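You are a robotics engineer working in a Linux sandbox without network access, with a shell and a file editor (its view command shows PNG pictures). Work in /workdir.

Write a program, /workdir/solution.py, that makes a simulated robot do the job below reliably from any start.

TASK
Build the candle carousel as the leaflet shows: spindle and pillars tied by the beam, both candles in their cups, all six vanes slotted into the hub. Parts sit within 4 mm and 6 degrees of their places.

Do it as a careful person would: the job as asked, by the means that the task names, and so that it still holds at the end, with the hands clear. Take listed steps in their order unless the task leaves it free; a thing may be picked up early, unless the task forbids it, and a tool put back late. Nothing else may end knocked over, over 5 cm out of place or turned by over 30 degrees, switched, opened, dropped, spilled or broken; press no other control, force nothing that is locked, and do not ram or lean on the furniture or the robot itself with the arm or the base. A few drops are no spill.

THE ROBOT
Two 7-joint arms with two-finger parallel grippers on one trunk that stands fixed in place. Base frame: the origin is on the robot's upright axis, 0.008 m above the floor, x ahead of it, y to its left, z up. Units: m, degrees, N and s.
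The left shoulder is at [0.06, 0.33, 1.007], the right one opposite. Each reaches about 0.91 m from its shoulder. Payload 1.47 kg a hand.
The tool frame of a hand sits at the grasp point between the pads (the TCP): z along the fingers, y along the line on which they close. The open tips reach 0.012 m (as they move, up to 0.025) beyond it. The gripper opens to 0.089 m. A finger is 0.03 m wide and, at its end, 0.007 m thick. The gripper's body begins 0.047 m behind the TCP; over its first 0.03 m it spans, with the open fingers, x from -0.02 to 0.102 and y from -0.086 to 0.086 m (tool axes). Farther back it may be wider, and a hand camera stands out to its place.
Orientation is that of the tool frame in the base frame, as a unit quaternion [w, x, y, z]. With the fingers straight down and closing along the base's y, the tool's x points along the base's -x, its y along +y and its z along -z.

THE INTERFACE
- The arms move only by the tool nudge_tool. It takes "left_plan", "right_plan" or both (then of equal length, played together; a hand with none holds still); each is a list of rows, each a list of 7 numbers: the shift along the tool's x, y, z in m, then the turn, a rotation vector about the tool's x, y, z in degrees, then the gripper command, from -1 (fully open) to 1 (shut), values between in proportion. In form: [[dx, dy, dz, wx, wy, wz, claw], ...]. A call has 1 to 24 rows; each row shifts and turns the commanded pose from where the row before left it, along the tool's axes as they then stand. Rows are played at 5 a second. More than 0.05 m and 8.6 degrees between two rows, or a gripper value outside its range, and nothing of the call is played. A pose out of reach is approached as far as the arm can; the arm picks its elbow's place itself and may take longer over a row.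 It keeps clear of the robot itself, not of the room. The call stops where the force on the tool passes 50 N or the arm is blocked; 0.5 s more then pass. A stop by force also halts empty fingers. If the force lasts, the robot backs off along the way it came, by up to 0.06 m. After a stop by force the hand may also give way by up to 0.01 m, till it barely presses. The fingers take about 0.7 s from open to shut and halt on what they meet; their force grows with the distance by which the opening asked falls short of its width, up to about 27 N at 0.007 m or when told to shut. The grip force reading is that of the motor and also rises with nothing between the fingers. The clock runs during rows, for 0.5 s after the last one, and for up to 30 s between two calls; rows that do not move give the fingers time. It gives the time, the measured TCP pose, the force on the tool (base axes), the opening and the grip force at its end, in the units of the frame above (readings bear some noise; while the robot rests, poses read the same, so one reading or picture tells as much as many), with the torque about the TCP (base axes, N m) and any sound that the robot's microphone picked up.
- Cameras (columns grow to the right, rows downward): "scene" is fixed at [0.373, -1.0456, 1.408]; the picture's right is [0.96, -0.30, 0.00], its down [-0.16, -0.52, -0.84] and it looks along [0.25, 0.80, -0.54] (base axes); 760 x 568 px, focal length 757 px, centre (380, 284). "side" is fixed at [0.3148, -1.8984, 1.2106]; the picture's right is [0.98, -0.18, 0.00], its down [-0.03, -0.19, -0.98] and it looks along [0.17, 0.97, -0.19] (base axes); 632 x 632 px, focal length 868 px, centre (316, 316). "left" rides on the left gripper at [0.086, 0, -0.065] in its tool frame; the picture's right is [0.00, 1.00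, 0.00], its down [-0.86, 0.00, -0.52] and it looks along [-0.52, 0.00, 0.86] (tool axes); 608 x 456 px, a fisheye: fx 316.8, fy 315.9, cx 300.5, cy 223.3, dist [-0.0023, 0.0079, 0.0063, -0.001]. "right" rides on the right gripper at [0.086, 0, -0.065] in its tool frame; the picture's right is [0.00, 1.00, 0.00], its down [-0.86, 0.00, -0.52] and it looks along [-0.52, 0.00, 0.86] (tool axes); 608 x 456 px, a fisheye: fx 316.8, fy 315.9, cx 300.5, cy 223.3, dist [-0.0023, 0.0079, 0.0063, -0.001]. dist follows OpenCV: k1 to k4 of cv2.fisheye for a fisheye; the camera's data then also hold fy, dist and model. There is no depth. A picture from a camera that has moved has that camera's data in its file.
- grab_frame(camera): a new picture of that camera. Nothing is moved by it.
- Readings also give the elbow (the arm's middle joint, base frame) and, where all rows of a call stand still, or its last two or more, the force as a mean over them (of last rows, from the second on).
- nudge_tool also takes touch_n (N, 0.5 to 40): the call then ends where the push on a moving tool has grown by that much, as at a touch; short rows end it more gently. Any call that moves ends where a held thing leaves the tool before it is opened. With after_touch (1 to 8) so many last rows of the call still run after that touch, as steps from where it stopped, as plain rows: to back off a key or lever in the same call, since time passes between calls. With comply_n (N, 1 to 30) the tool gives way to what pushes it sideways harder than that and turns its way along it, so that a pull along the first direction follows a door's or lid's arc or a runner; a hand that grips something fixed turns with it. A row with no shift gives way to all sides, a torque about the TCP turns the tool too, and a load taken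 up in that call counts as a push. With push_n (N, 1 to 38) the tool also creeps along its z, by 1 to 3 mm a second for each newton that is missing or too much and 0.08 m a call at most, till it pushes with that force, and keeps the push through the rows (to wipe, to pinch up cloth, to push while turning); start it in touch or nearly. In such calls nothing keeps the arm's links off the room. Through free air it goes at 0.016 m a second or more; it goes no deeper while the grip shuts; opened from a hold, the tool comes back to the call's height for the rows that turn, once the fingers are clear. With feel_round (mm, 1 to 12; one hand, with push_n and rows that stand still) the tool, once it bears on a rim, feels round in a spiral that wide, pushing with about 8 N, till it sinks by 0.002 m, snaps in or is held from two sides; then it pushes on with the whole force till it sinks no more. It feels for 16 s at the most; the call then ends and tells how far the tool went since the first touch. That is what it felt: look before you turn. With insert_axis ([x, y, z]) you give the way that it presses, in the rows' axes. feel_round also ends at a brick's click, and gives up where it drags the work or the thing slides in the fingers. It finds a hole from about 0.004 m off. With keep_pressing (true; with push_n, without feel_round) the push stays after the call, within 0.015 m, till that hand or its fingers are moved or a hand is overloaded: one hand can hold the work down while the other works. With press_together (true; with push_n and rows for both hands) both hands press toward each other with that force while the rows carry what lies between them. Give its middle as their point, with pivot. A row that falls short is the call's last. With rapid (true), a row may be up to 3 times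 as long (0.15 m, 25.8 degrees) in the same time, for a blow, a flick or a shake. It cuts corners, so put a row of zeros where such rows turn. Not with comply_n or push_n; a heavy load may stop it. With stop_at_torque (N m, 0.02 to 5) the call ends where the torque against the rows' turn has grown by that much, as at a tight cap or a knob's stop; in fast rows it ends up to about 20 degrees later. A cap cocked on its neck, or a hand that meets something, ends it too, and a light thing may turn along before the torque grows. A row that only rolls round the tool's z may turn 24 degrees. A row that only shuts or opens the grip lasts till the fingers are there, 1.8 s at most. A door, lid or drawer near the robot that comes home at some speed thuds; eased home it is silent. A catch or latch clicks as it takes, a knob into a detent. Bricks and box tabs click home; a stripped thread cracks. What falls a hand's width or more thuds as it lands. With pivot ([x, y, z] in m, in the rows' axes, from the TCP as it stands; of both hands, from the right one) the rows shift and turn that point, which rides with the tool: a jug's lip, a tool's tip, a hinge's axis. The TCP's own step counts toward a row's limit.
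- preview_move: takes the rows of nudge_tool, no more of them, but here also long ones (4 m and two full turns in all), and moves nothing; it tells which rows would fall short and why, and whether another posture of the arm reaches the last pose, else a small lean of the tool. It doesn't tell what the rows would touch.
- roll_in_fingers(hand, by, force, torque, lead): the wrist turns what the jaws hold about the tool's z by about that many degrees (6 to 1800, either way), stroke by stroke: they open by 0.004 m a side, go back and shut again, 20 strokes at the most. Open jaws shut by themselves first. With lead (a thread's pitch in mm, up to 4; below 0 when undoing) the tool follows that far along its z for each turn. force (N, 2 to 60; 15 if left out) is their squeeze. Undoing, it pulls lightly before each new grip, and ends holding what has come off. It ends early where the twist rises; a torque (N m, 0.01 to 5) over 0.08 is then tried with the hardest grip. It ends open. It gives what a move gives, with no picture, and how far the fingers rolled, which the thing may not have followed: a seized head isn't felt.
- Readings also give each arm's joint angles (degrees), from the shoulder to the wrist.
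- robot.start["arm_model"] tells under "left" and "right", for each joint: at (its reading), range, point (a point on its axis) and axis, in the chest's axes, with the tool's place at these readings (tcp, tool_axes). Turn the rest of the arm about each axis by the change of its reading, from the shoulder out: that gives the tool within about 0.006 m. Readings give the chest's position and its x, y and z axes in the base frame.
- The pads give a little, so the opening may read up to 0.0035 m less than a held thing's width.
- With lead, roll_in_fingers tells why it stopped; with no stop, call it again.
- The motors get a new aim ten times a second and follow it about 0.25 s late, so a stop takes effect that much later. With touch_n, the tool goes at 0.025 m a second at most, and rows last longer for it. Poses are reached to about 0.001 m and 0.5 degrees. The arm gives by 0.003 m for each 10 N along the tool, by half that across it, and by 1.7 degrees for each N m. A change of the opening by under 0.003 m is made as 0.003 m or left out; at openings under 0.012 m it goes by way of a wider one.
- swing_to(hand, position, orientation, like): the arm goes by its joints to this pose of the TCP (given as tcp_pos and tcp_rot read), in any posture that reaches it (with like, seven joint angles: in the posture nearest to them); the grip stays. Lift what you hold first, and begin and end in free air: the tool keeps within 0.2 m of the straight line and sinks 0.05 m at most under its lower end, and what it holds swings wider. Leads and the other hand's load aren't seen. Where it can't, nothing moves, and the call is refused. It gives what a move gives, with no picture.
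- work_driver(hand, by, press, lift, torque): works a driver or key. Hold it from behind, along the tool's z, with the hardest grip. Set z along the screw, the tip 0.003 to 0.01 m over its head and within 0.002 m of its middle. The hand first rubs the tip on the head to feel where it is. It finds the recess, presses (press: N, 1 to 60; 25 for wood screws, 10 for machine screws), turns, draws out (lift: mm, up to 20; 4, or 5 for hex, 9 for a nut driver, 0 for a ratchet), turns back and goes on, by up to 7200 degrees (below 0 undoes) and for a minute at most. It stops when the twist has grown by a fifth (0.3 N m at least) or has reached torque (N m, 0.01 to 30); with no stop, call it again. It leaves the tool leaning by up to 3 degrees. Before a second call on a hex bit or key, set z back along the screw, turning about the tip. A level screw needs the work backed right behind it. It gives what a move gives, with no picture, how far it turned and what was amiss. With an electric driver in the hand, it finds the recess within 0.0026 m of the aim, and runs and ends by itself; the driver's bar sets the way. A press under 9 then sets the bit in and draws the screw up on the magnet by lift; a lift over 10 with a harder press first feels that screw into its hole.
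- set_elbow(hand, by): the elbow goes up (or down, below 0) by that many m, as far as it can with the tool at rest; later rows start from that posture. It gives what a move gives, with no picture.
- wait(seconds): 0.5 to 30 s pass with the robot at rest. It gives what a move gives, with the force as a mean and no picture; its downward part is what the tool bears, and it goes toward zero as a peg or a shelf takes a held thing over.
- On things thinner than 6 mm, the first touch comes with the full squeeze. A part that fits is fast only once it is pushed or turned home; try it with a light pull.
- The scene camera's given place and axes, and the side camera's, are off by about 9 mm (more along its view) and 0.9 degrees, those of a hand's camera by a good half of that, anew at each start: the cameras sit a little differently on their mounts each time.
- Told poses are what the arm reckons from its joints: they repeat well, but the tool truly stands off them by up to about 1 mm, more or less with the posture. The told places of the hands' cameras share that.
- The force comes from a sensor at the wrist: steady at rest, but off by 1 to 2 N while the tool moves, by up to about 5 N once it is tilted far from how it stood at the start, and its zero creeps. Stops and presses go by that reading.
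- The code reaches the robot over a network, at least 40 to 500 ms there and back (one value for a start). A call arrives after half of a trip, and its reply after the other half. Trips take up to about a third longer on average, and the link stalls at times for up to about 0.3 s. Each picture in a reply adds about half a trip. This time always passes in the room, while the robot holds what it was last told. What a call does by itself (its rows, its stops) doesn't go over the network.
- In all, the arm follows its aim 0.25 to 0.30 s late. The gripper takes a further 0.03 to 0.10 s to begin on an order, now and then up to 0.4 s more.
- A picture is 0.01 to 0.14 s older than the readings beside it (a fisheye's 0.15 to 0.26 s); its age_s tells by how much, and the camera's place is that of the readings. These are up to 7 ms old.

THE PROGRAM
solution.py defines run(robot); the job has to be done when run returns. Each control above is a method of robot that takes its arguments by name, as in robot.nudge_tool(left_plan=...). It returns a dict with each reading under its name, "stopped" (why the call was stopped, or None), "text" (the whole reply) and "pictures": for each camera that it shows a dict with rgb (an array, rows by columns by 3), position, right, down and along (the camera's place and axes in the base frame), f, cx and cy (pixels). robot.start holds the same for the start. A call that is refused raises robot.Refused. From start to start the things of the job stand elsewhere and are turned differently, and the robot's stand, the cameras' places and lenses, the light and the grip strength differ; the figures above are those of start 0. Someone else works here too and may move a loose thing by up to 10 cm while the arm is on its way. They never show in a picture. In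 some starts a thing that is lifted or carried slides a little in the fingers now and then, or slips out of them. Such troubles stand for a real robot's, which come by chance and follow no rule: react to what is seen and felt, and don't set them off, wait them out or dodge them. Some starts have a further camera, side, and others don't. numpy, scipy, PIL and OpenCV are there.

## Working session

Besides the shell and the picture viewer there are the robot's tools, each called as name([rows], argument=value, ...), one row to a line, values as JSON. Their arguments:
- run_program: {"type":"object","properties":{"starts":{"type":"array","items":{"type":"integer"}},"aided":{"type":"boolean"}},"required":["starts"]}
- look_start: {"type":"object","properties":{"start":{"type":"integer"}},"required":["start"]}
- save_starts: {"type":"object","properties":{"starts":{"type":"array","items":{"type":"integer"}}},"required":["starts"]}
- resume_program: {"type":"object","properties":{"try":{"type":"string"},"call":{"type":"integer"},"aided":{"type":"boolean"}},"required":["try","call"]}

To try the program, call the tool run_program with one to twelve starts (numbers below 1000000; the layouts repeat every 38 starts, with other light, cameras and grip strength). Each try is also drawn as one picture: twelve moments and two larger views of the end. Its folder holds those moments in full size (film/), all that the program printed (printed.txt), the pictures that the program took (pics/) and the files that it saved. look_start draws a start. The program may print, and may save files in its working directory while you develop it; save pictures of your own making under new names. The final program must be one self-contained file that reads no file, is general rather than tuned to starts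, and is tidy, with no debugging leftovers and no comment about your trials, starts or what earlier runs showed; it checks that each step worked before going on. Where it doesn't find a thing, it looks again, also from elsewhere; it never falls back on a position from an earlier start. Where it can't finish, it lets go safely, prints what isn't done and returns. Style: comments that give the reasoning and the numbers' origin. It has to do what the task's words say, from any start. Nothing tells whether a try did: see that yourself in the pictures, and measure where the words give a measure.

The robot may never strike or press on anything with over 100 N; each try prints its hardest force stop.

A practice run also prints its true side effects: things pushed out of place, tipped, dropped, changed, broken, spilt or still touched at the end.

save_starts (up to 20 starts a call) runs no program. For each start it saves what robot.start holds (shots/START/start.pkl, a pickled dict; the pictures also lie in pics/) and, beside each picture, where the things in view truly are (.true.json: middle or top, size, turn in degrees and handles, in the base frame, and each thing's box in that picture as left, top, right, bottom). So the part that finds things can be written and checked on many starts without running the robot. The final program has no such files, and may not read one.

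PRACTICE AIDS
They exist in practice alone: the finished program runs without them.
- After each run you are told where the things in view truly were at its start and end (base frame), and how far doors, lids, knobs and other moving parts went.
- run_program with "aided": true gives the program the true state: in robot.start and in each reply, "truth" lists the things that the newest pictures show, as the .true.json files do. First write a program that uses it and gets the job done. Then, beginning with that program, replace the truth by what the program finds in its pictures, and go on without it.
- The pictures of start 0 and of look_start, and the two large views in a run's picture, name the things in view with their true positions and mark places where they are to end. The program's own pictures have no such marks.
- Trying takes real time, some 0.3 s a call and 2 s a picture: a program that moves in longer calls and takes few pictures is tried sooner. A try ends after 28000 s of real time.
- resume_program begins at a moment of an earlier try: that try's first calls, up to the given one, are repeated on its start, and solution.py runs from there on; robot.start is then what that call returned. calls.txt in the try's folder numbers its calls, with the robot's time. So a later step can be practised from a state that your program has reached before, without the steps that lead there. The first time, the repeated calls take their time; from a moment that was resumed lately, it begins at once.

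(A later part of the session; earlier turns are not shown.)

View /workdir/runs/022_start11/film.png

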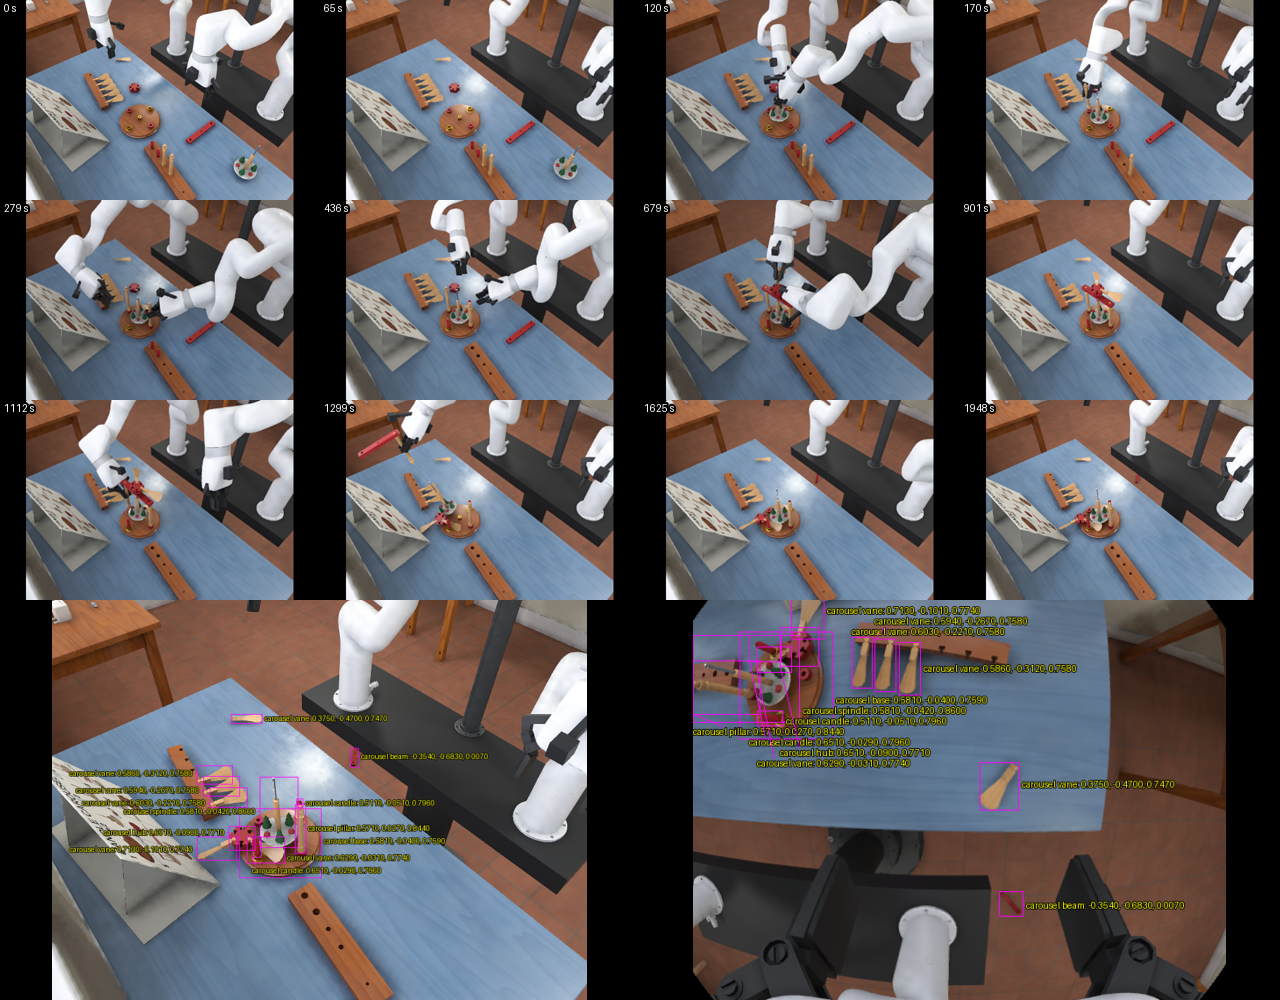

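```bash
cd /workdir && cat lg.sh; W=200 ./lg.sh 022_start11 370 560 | head -120
```

```text
#!/bin/sh
# lg.sh RUN a b [pattern]
awk -F'[][ ]' -v a=$2 -v b=$3 '$2>=a && $2<=b' /workdir/runs/$1/log.txt | grep -E "${4:-.}" | grep -v -E "${5:-cand |seat\?|seat!|errors|shares}" | sed -E 's/ +/ /g; s/\[ /[/g' | cut -c1-${W:-190}
[373 768s] pre-grasp vane 0.91 44 [-0.03 0.33 -0.07 0. 0. -0.02]
[375 774s] gap 12.1 [-0.9 -0.8 0.4]
[380 788s] watch 6.4 [176.1 176.1 21.79] [-3. 75. -1. 45. 93. 121. -69.]
[382 792s] REFUSED swing_to it found no way there; nothing moved
[384 794s] REFUSED swing_to it found no way there; nothing moved
[386 795s] REFUSED swing_to it found no way there; nothing moved
[389 799s] watch 8.96 [-225.41 225.41 27.89] [-12. -17. 1. 160. 104. 74. 127.]
[396 818s] measured hub ['0.80 123', '0.71 92', '0.95 78'] [-0.64 -0.45 0.18 2.93 -1.4 -0.45] [0.22 0.22 0.15] 
[396 818s] measured vane ['0.81 61', '0.75 54', '0.83 21'] [1.01 -0.04 -1.82 0.15 1.48 0.14] [0.08 0.09 0.16] 
[396 818s] correction [-0.81 -0.29 1.84 -1.19 -2.35 -0.24]
[399 826s] peck vane [0. 0.] [0. 0.] left -1.3 of 11.8 True [0.34 -0.32] [0.2 -0.1 0.5]
[402 828s] measured hub ['0.76 60', '0.92 76'] [-0.13 -1.8 -0.12 0.2 -2.48 0.09] [0.32 0.31 0.21] 
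[402 828s] measured vane ['0.81 51', '0.62 5'] [-0.12 -0.12 0.01 -0.17 0.24 0.03] [0.23 0.28 0.3 ] 
[402 828s] made? [-0.2 0.16 0.37 -0.23 -2.58 0.02]
[407 834s] measured hub ['0.48 99', '0.94 78'] [-0.17 -1.17 0.08 0.12 -2.6 -0.46] [0.28 0.27 0.2 ] 
[407 834s] measured vane ['0.62 49', '0.86 53'] [0.2 -0.02 0.1 -0.69 3.67 0.35] [0.15 0.13 0.23] 
[407 834s] PLACED vane [-13.01 22.57 16.2 ] [0.2 -0.02 0.1 -0.69 3.67 0.35]
[407 834s] TURN left 2.84 50 -130
[410 852s] MISHAP vane 3 of 6 the left hand found no free way
[440 901s] base [581.5 -40.58 740.04] 0.62 601 [-4.35 0.16 0.89 0.49 -0.2 -0.05] [-1. -1.6 2.96 0.25 0.39 -0.11]
[440 901s] SURVEY 6 [('ba', 582, -41, 761), ('hu+', 580, -42, 955), ('va+', 542, -90, 959), ('va+', 555, 14, 958), ('be+', 581, -41, 921), ('pi+', 592, -108, 845), ('pi+', 571, 26, 842), ('sp+', 581, 
[440 901s] TURN left 1.61 50 -130
[441 922s] MISHAP vane 3 of 6 the left hand found no free way
[460 952s] base [581.29 -40.4 739.95] 0.65 520 [-4.35 0.16 0.89 0.49 -0.2 -0.05] [-1. -1.6 2.96 0.25 0.39 -0.11]
[460 952s] SURVEY 4 [('ba', 581, -40, 760), ('hu+', 580, -42, 956), ('va+', 556, 14, 958), ('va+', 543, -91, 957), ('be+', 581, -40, 921), ('pi+', 592, -108, 845), ('pi+', 571, 27, 845), ('sp+', 581, 
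[460 952s] TURN left 2.71 50 -130
[461 972s] MISHAP vane 3 of 6 the left hand found no free way
[484 1008s] base [581.77 -40.38 739.86] 0.66 831 [-4.35 0.16 0.89 0.49 -0.2 -0.05] [-1. -1.6 2.96 0.25 0.39 -0.11]
[484 1008s] SURVEY 6 [('ba', 582, -40, 760), ('hu+', 580, -42, 955), ('va+', 544, -92, 957), ('va+', 555, 15, 957), ('be+', 581, -41, 921), ('pi+', 592, -108, 844), ('pi+', 571, 27, 846), ('sp+', 582,
[484 1008s] TURN left 2.71 50 -130
[485 1029s] MISHAP vane 3 of 6 the left hand found no free way
[512 1071s] base [581.25 -40.34 740.05] 0.64 595 [-4.35 0.16 0.89 0.49 -0.2 -0.05] [-1. -1.6 2.96 0.25 0.39 -0.11]
[512 1071s] SURVEY 6 [('ba', 581, -40, 761), ('hu+', 580, -42, 956), ('va+', 542, -90, 959), ('va+', 555, 15, 958), ('be+', 581, -41, 921), ('pi+', 571, 26, 842), ('pi', 592, -108, 835), ('sp+', 580, 
[512 1071s] PLAN pillar right 1.31 50 [5. 31. 0. 102. 57. 66. -127.] True [5. 30. 0. 102. 56. 66. -126.]
[517 1090s] pre-grasp pillar 0.84 16 [0.2 -0.13 -0. -0. 0. 0. ]
[519 1096s] gap 13.899999999999999 [1.7 -0.6 0.5]
[523 1105s] watch 4.76 [-249.05 0. 21.79] [70. 43. -0. 94. -69. 74. -96.]
[528 1118s] watch 6.86 [-135.24 -135.24 58.47] [71. 57. 0. 78. -69. 87. 50.]
[534 1129s] measured pillar ['0.73 46', '0.79 78', '0.00 0'] [0.7 0.47 8.58 0.32 0.65 -0. ] [0.15 0.24 0.16] [1.06 4.83 0. ]
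[534 1129s] measured hub ['0.55 73', '0.41 68', '0.43 25'] [-0.32 0.67 0.67 1.52 -2.84 -0.12] [0.18 0.26 0.18] [1.06 4.83 0. ]
[534 1129s] MISHAP pillar 2 of 2 the vane is not where it was
[560 1187s] base [580.92 -40.86 740.01] 0.45 542 [-4.35 0.16 0.89 0.49 -0.2 -0.05] [-1. -1.6 2.96 0.25 0.39 -0.11]
[560 1187s] SURVEY 4 [('ba', 581, -41, 761), ('pi', 391, -390, 1128), ('pi+', 571, 26, 844), ('ca+', 511, -52, 796), ('ca+', 652, -29, 796), ('le', 865, -237, 873), ('bl', 654, 233, 752), ('ra', 637, 
```

```bash
cd /workdir && cat src/g_cell.py src/f_arm.py
```

```text
# ======================================================================================
# The work cell: keeping clear of things, getting about, and choosing where to look from
# ======================================================================================

BERTH = 45 * MM    # what a swing keeps clear by where it can, since its path is known only roughly
FAR = 70 * MM      # clearances beyond this are all alike
JOINT_SWEEP = np.array([10, 10, 8, 8, 4, 5, 2.5])    # mm that the hand sweeps for a degree of each joint
HALT = 200         # mm of sweep that take as long as a stop and a start


def carry(poses, points):
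    """Points of the tool frame in the base frame, for each of the tool's poses."""
    return points @ poses[:, :3, :3].transpose(0, 2, 1) + poses[:, None, :3, 3]


def crowding(room, berth):
    """For rows of clearances, a cost for coming nearer than berth; infinite where one is a touch."""
    return np.where(room.min(1) < -1 * MM, np.inf, (ramp(room, berth, 0) ** 2).sum(1))


class Cell:
    def __init__(self, robot):
        self.robot = robot
        self.arms = [Arm(robot, 'left'), Arm(robot, 'right')]
        self.things = []
        self.table = None

    def other(self, arm):
        return self.arms[arm is self.arms[0]]

    def standing(self):
        return [thing for thing in self.things if not thing.holder]

    # ---- keeping clear ----

    def clearances(self, arm, poses, angles, gap, load=None, skip=(), rivals=()):
        """For each pose, the hand's distance from the table, from each thing and from each of
        the other arm's postures in rivals. load is a thing with its pose in the tool frame."""
        balls = hand_shape(round(gap)).balls.copy()
        # The fingertips' shape is known best; what lies farther back gets a wider berth.
        balls[:, 3] += 5 * MM * ramp(balls[:, 2], -10 * MM, -70 * MM)
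        if load:
            held = load.shape.balls
            balls = np.vstack([balls, np.c_[apply(load.pose, held[:, :3]), held[:, 3]]])
        links = arm.link_balls(angles)
        centres = np.concatenate([carry(poses, balls[:, :3]), links[:, 4:, :3]], 1)
        radii = np.r_[balls[:, 3], links[0, 4:, 3]]
        low, high = (centres - radii[:, None]).min(1), (centres + radii[:, None]).max(1)

        def from_shape(shape, pose):
            middle, reach = apply(pose, shape.middle), np.abs(pose[:3, :3]) @ shape.extent + FAR
            close = ((low < middle + reach) & (high > middle - reach)).all(1)
            local = apply(inverse(pose), centres[close].reshape(-1, 3))
            sizes = np.tile(radii, close.sum())
            room = length(np.maximum(np.abs(local - shape.middle) - shape.extent, 0)) - sizes
            near = room < FAR
            result = np.full(len(poses), FAR)
            if near.any():
                room[near] = shape.distance(local[near]) - sizes[near]
                result[close] = room.reshape(-1, len(radii)).min(1)
            return result

        # The arms' own feet and their pedestal end 0.14 m ahead of the shoulders.
        result = [low[:, 2] - self.table.height,
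                  (centres[..., 0] - radii)[:, :len(balls)].min(1) - arm.shoulder[0] - 0.08]
        result += [from_shape(thing.shape, thing.place) for thing in self.standing() if thing not in skip]
        other = self.other(arm)
        for posture in rivals:
            hand, tool = hand_shape(round(other.gap)), other.forward(posture[None])[0][0]
            big = np.vstack([other.link_balls(posture[None])[0],
                             np.c_[apply(tool, hand.balls[-3:, :3]), hand.balls[-3:, 3]]])
            room = (cdist(centres.reshape(-1, 3), big[:, :3]) - big[:, 3]).min(1)
            room = (room.reshape(centres.shape[:2]) - radii).min(1)
            if other.load:
                room = np.minimum(room, from_shape(other.load.shape, tool @ other.load.pose))
            result.append(np.minimum(room, from_shape(hand, tool)) - 25 * MM)
        return np.minimum(np.column_stack(result), FAR)

    # ---- getting about ----

    def waypoints(self, arm, goal, angles, count=40):
        """Postures that may lie on a way to goal: drawn back and up from either end, and between."""
        random = np.random.default_rng(0)
        poses = np.repeat([arm.pose, goal], count, 0)
        steps = np.array([0.15, 0.25, 0.15]) * random.random((2 * count, 3)) * (random.random((2 * count, 3)) < 0.7)
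        poses[:, :3, 3] += (-steps[:, :1] * poses[:, :3, 2] + steps[:, 1:2] * Z
                            + steps[:, 2:] * unit(arm.side * Y + random.normal(size=(2 * count, 3))))
        near = arm.solve(poses, np.repeat([arm.angles, angles], count, 0), 8)[0]
        corners = np.array([near[:count], near[count:], np.tile(self.perch(arm)[1], (count, 1))])
        blends = np.einsum('nk,knj->nj', random.dirichlet([0.8, 0.8, 0.4], count), corners)
        return np.vstack([near, blends, corners[2, :1]])

    def route(self, arm, goal, angles, tries=400):
        """Postures from the arm's own to angles, on a way that is short and roomy; or None.

        The way over the waypoints that looks best is tried, which gives its legs their true
        costs, till no other way looks much better.
        """
        def room(path):
            return self.clearances(arm, arm.forward(path)[0], path, arm.gap, arm.load,
                                   rivals=[self.other(arm).angles])

        def toll(rooms):
            return crowding(np.maximum(rooms, 0), BERTH)

        @functools.lru_cache(None)
        def leg_cost(i, j):
            along = room(np.linspace(nodes[i], nodes[j], 3 + int(sweeps[i, j] / 25)))
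            return HALT + sweeps[i, j] * (1 + 20 * toll(along).mean()) if (along >= least).all() else np.inf

        nodes = np.vstack([arm.angles, angles, self.waypoints(arm, goal, angles)])
        sweeps = cdist(nodes * JOINT_SWEEP, nodes * JOINT_SWEEP, 'cityblock')
        rooms = room(nodes)
        # No way comes nearer to a thing than 8 mm, unless one of its ends does.
        least = np.minimum(np.minimum(rooms[0], np.maximum(rooms[1], 2 * MM)) - 2 * MM, 8 * MM)
        stays = np.where((rooms >= least).all(1), 500 * toll(rooms), np.inf)
        legs = HALT + sweeps + np.add.outer(stays, stays)
        best, cheapest = None, np.inf
        for tried in range(tries):
            costs, following = dijkstra(legs, indices=1, return_predecessors=True)
            if costs[0] >= 0.8 * cheapest or (best and tried > 80):
                break
            way = [0]
            while way[-1] != 1:
                way.append(following[way[-1]])
            for i, j in zip(way, way[1:]):
                # Where a leg proves poor, others from its waypoints are likely to be so too.
                if leg_cost(i, j) > 2 * legs[i, j]:
                    legs[list({i, j} - {0, 1})] *= 1.3
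                legs[i, j] = legs[j, i] = leg_cost(i, j)
            cost = sum(map(leg_cost, way, way[1:]))
            if cost < cheapest:
                best, cheapest = list(nodes[way]), cost
        return best

    def travel(self, arm, goal, near=None):
        """Take the tool to goal through free air, in a posture near the given one."""
        route = self.route(arm, goal, arm.postures(goal[None], near)[0][0])
        if route is None:
            raise Mishap(f'the {arm.name} hand found no free way')
        arm.follow(route, goal)

    def park(self, arm):
        if apart(arm.pose, self.perch(arm)[0])[0] > 5 * MM:
            self.travel(arm, *self.perch(arm))

    def perch(self, arm):
        """A pose high on the arm's own side, out of the other's way, and its posture."""
        pose = shift(*arm.shoulder + [0.33, 0.06 * arm.side, 0.14]) @ turn(Y, -20) @ DOWN
        return pose, arm.postures(pose[None])[0][0]

    # ---- looking ----

    def look(self, *arms):
        """A view from each of arms. Pictures are a little old, so the arms come to rest first."""
        reply = self.robot.wait(seconds=0.5)
        for arm in self.arms:
            arm.read(reply)
            arm.check_grip()
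        pictures = {arm: self.robot.grab_frame(camera=arm.name)['pictures'][arm.name] for arm in arms}
        for arm, picture in pictures.items():
            # A picture's data tell the hand's turn to one more decimal than the readings.
            arm.pose = told_camera(picture) @ inverse(arm.told_mount)
        return [View(picture, arm, self.arms) for arm, picture in pictures.items()]

    def vantage(self, arm, points, dislike, covers=(), rivals=(), distances=(0.16, 0.2, 0.25, 0.32)):
        """The best pose to see points from, its posture and its cost. dislike rates the
        directions from the points to the camera; covers are (shape, pose) that may hide them."""
        middle = points.mean(0)
        directions = np.array([np.cos(rise) * heading(azimuth) + np.sin(rise) * Z
                               for rise in np.radians([5, 17, 30, 45, 60, 75])
                               for azimuth in range(0, 360, 15 if rise < 1 else 30)])
        eyes = np.vstack([middle + distance * directions for distance in distances]
                         + [(arm.pose @ arm.mount.pose)[:3, 3]])
        costs = dislike(unit(eyes - middle)) + 10 * length(eyes - middle)
        costs[length(eyes - arm.shoulder) > 0.85] = np.inf
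        for i in np.flatnonzero(np.isfinite(costs)):
            costs[i] += 8 * hidden(eyes[i], points, covers, 2 * MM).mean()
        holds = np.array([turn(Z, roll) @ turn(X, -tilt) @ inverse(arm.mount.pose)
                          for roll in range(0, 360, 45) for tilt in (0, 18)])
        poses = np.vstack([frame(eye, middle - eye, np.cross(middle - eye, Z)) @ holds
                           for eye in eyes[:-1]] + [arm.pose[None]])
        # Staying put saves a move, which is worth a slightly poorer view.
        costs = np.r_[np.repeat(costs[:-1], len(holds)), costs[-1] - 0.7]
        local = carry(np.linalg.inv(poses), points).reshape(-1, 3)
        lens = self.robot.start['pictures'][arm.name]
        lost = ~in_picture(lens, project(lens, apply(inverse(arm.mount.pose), local)), 20)
        lost |= hand_shape(round(arm.gap)).hides(arm.mount.pose[:3, 3], local, 2 * MM)
        costs += 8 * lost.reshape(len(poses), -1).mean(1)
        best = None, None, np.inf
        order = np.argsort(costs)
        for batch in np.array_split(order, len(order) // 250):
            if costs[batch[0]] + 0.3 >= best[2]:
                break
            angles, strain = arm.postures(poses[batch])
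            total = costs[batch] + strain + np.abs(angles - arm.angles).max(1) / 300
            hopeful = total < best[2]
            if hopeful.any():
                room = self.clearances(arm, poses[batch][hopeful], angles[hopeful], arm.gap, rivals=rivals)
                total[hopeful] += 5 * crowding(room, BERTH)
                for i in np.argsort(total)[:4]:
                    if total[i] < best[2] and self.route(arm, poses[batch][i], angles[i], 20):
                        best = poses[batch][i], angles[i], total[i]
        return best


# ======================================================================================
# An arm: its joints, and the rows that move it
# ======================================================================================

class Mishap(Exception):
    """A step did not go as planned; the message says what was seen or felt."""


class Arm:
    OPEN = 88.9      # mm
    WRIST = 0.247    # m from the TCP back to the sixth joint

    def __init__(self, robot, name):
        self.robot, self.name = robot, name
        start = robot.start
        model = start['arm_model'][name]
        chest = frame(start['chest position'], *np.array(start['chest axes'])[[2, 0]])
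        self.model_angles, self.limits = np.array(model['at']), np.array(model['range'])
        self.points, self.axes = apply(chest, model['point']), unit(rotate(chest, model['axis']))
        self.model_tool = chest @ frame(model['tcp'], *np.array(model['tool_axes'])[[2, 0]])
        self.shoulder = self.points[0]
        self.side = np.sign(self.shoulder[1])
        self.gap, self.hand, self.load, self.grasp = np.inf, None, None, None
        self.astray = False    # whether the load hangs in the fingers in a way that isn't known
        self.read(start)
        self.aim, self.asked_gap = self.pose, self.OPEN
        self.told_mount = inverse(self.pose) @ told_camera(start['pictures'][name])
        self.mount, self.error = Placed(self.told_mount), Placed(np.eye(4))
        self.cast = colour_cast(start['pictures'][name]['rgb'])

    def read(self, reply):
        w, *xyz = reply[self.name + '_tcp_rot']
        self.pose = shift(*reply[self.name + '_tcp_pos'])
        self.pose[:3, :3] = Rotation.from_quat([*xyz, w]).as_matrix()
        self.angles = np.array(reply[self.name + '_joint angles'])
        self.force = np.array(reply[self.name + '_ft_force'])
        gap = reply[self.name + '_finger_gap'] / MM
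        if abs(gap - self.gap) > 0.25:    # less is noise
            self.gap, self.hand = gap, Thing(hand_shape(round(gap, 1)), np.eye(4), self)

    def check_grip(self):
        """A part that slides may be caught again by a thinner piece: a needle, a peg or a blade."""
        part = self.load
        if part and self.gap < 1:
            self.load = None
            raise Mishap(f'the {part.shape.name} slipped out of the {self.name} hand')
        if part and self.gap < self.grasp.width - 4.5 and not self.astray:
            self.astray = True
            raise Mishap(f'the {part.shape.name} slid far in the {self.name} hand')

    # ---- joints ----

    def forward(self, angles):
        """For rows of joint angles: the tool's poses, and each joint's point and axis."""
        poses = np.tile(np.eye(4), (len(angles), 1, 1))
        points, axes = np.empty((2, len(angles), 7, 3))
        turns = np.radians(angles - self.model_angles)[:, :, None, None]
        for j, (point, axis) in enumerate(zip(self.points, self.axes)):
            rotation = poses[:, :3, :3]
            points[:, j], axes[:, j] = rotation @ point + poses[:, :3, 3], rotation @ axis
            cross = np.array([[0, -axis[2], axis[1]], [axis[2], 0, -axis[0]], [-axis[1], axis[0], 0]])
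            rotation = rotation @ (np.eye(3) + np.sin(turns[:, j]) * cross
                                   + (1 - np.cos(turns[:, j])) * (cross @ cross))
            poses[:, :3, :3], poses[:, :3, 3] = rotation, points[:, j] - rotation @ point
        return poses @ self.model_tool, points, axes

    def solve(self, poses, near, rounds=16):
        """Joint angles for poses by damped least squares, and by how much (m) each falls short."""
        angles = np.broadcast_to(near, (len(poses), 7))
        lever = 0.2    # m that a radian counts for
        for left in range(rounds, 0, -1):
            tools, points, axes = self.forward(angles)
            turned = Rotation.from_matrix(poses[:, :3, :3] @ tools[:, :3, :3].transpose(0, 2, 1))
            miss = np.c_[poses[:, :3, 3] - tools[:, :3, 3], lever * turned.as_rotvec()]
            moves = np.concatenate([np.cross(axes, tools[:, None, :3, 3] - points), lever * axes], 2)
            # What freedom is left keeps the elbow up.
            ease = -np.radians(angles) * [0, 0, 0.2 * (left > 3), 0, 0, 0, 0]
            wanted = miss - np.einsum('nj,njk->nk', ease, moves)
            normal = moves.transpose(0, 2, 1) @ moves + 1e-4 * np.eye(6)
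            step = np.degrees(ease + (moves @ np.linalg.solve(normal, wanted[..., None]))[..., 0])
            step /= np.maximum(np.abs(step).max(1, keepdims=True) / 25, 1)
            angles = np.clip(angles + step, self.limits[:, 0] + 4, self.limits[:, 1] - 4)
        return angles, length(miss)

    def first_guess(self, poses, bend):
        """Postures near poses, with the elbow up and the wrist bent one way (1) or the other (-1)."""
        angles = np.tile([0.0, 5, 0, 115, 0, 50 * bend, 0], (len(poses), 1))
        wrists = poses[:, :3, 3] - self.WRIST * poses[:, :3, 2]

        def swivel(joint, now, wanted):
            axis = axes[:, joint]
            now, wanted = np.cross(axis, now), np.cross(axis, wanted)
            sine, cosine = (np.cross(now, wanted) * axis).sum(1), (now * wanted).sum(1)
            angles[:, joint] = wrap(angles[:, joint] + np.degrees(np.arctan2(sine, cosine)))

        _, points, axes = self.forward(angles)
        swivel(0, points[:, 4] - self.shoulder, wrists - self.shoulder)
        bends = np.linspace(178, 25, 20)
        spans = length(self.forward(np.outer(bends, np.eye(7)[3]))[1][:, 4] - self.shoulder)
        angles[:, 3] = np.interp(length(wrists - self.shoulder) - 0.04 * bend, spans, bends)
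        _, points, axes = self.forward(angles)
        swivel(1, points[:, 4] - self.shoulder, wrists - self.shoulder)
        for joint, column in ((4, 2), (5, 2), (6, 0)):
            tools, _, axes = self.forward(angles)
            swivel(joint, tools[:, :3, column], poses[:, :3, column])
        return angles

    def postures(self, poses, near=None):
        """The easiest posture for each pose, or the one near that given; and its strain, which
        is infinite out of reach."""
        guesses = ([self.first_guess(poses, bend) for bend in (1, -1)] if near is None
                   else [np.tile(near, (len(poses), 1))])
        angles, short = self.solve(np.vstack([poses] * len(guesses)), np.vstack(guesses))
        strain = np.where(short < 0.5 * MM, self.strain(angles), np.inf)
        best = strain.reshape(len(guesses), -1).argmin(0) * len(poses) + np.arange(len(poses))
        return angles[best], strain[best]

    def strain(self, angles):
        """How awkward postures are: near a joint's limit, stretched out, or with the wrist rolled."""
        room = np.minimum(angles - self.limits[:, 0], self.limits[:, 1] - angles)
        cramped = (ramp(room, np.array([40, 40, 40, 25, 50, 30, 50]), 0) ** 2).sum(1)
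        return 3 * cramped + 3 * ramp(angles[:, 3], 60, 25) ** 2 + (angles[:, 4] / 160) ** 2 + (angles[:, 2] / 70) ** 2

    def link_balls(self, angles):
        """Balls (x, y, z, radius) along the upper arm and the forearm, for rows of joint angles."""
        _, points, axes = self.forward(angles)
        wrist, elbow = points[:, 4], points[:, 3]
        # The forearm runs along the fifth joint's axis, which passes beside the elbow.
        crook = wrist + axes[:, 4] * ((elbow - wrist) * axes[:, 4]).sum(1, keepdims=True)
        centres = np.concatenate([np.linspace(points[:, 0], elbow, 4, axis=1),
                                  np.linspace(crook, wrist, 7, axis=1)], 1)
        return np.concatenate([centres, np.full((*centres.shape[:2], 1), 0.075)], 2)

    # ---- moving ----

    def play(self, poses, gap=None, **options):
        """Lead the tool through poses, a row each. Returns why it stopped early, or None."""
        self.asked_gap = self.asked_gap if gap is None else min(gap, self.OPEN)
        claw = 1 - 2 * self.asked_gap / self.OPEN
        for first in range(0, len(poses), 24):
            rows, way = [], [self.aim]
            for pose in poses[first:first + 24]:
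                # Rows are played to 0.1 mm; rounding them here keeps that from adding up.
                step = untwist(inverse(self.aim) @ pose)
                move, spin = step[:3].round(4), np.degrees(step[3:]).round(2)
                rows.append(np.r_[move, spin, claw].tolist())
                way += self.line(self.aim @ twist(np.r_[move, np.radians(spin)]), 0.5)
                self.aim = way[-1]
            reply = self.robot.nudge_tool(**{self.name + '_plan': rows}, **options)
            self.read(reply)
            if reply['stopped']:
                # After a touch the rows go on from their own line, as far as the tool got.
                self.aim = min(way, key=lambda pose: length((pose - self.pose)[:3, 3]))
            distance, angle = apart(self.aim, self.pose)
            short = distance > 4 * MM or angle > 2
            if short:
                self.aim = self.pose
            self.check_grip()
            if reply['stopped'] or short:
                'as much as' in str(reply['stopped']) or log(self.name, 'STOP', reply['stopped'], round(distance * 1e3, 1), round(angle, 1))  # DEV
                return reply['stopped'] or 'the arm fell short'
        return None

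    def line(self, goal, step, start=None):
        """Poses along the straight line to goal, at most step (mm, or degrees up to 8) apart."""
        start = self.aim if start is None else start
        whole = untwist(inverse(start) @ goal)
        steps = max(length(whole[:3]) / (step * MM), np.degrees(length(whole[3:])) / min(8, step))
        count = max(1, int(np.ceil(steps - 0.01)))
        return [start @ twist(whole * (i + 1) / count) for i in range(count)]

    def glide(self, goal, step=20, **options):
        return self.play(self.line(goal, step), **options)

    def move(self, goal, step=20, **options):
        """A glide that nothing should stop."""
        stopped = self.glide(goal, step, **options)
        if stopped:
            raise Mishap(stopped)

    def set_gap(self, gap):
        if abs(gap - self.asked_gap) > 0.5:
            self.play([self.aim], gap)

    def swing(self, posture, pose=None):
        """Go by the joints to posture, which puts the tool at pose.

        Where the joints' straight way would take the tool far off its own straight line, the
        robot picks another way, blind to the room. So such a swing is made in halves, as is one
        that the robot refuses; a short one that it refuses goes by rows.
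        """
        way = self.forward(np.linspace(self.angles, posture, 9))[0]
        pose = way[-1] if pose is None else pose
        bulge = length((way - np.linspace(way[0], way[-1], 9))[:, :3, 3]).max()
        x, y, z, w = Rotation.from_matrix(pose[:3, :3]).as_quat().tolist()
        reply = None
        if bulge < 40 * MM:
            with contextlib.suppress(self.robot.Refused):
                reply = self.robot.swing_to(hand=self.name, position=pose[:3, 3].tolist(),
                                            orientation=[w, x, y, z], like=posture.tolist())
        if reply is None:
            long = max(np.divide(apart(pose, self.pose), (0.04, 10))) > 1
            if bulge >= 40 * MM or (long and np.abs(posture - self.angles).max() > 20):
                self.swing((self.angles + posture) / 2)
                self.swing(posture, pose)
            else:
                self.move(pose)
            return
        self.read(reply)
        self.aim = pose if apart(pose, self.pose)[0] < 3 * MM else self.pose
        self.check_grip()
        if reply['stopped']:
            raise Mishap(reply['stopped'])

    def follow(self, route, goal):
        self.error = Placed(np.eye(4))    # each posture has an error of its own
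        for posture in route[1:-1]:
            self.swing(posture)
        self.swing(route[-1], goal)
```

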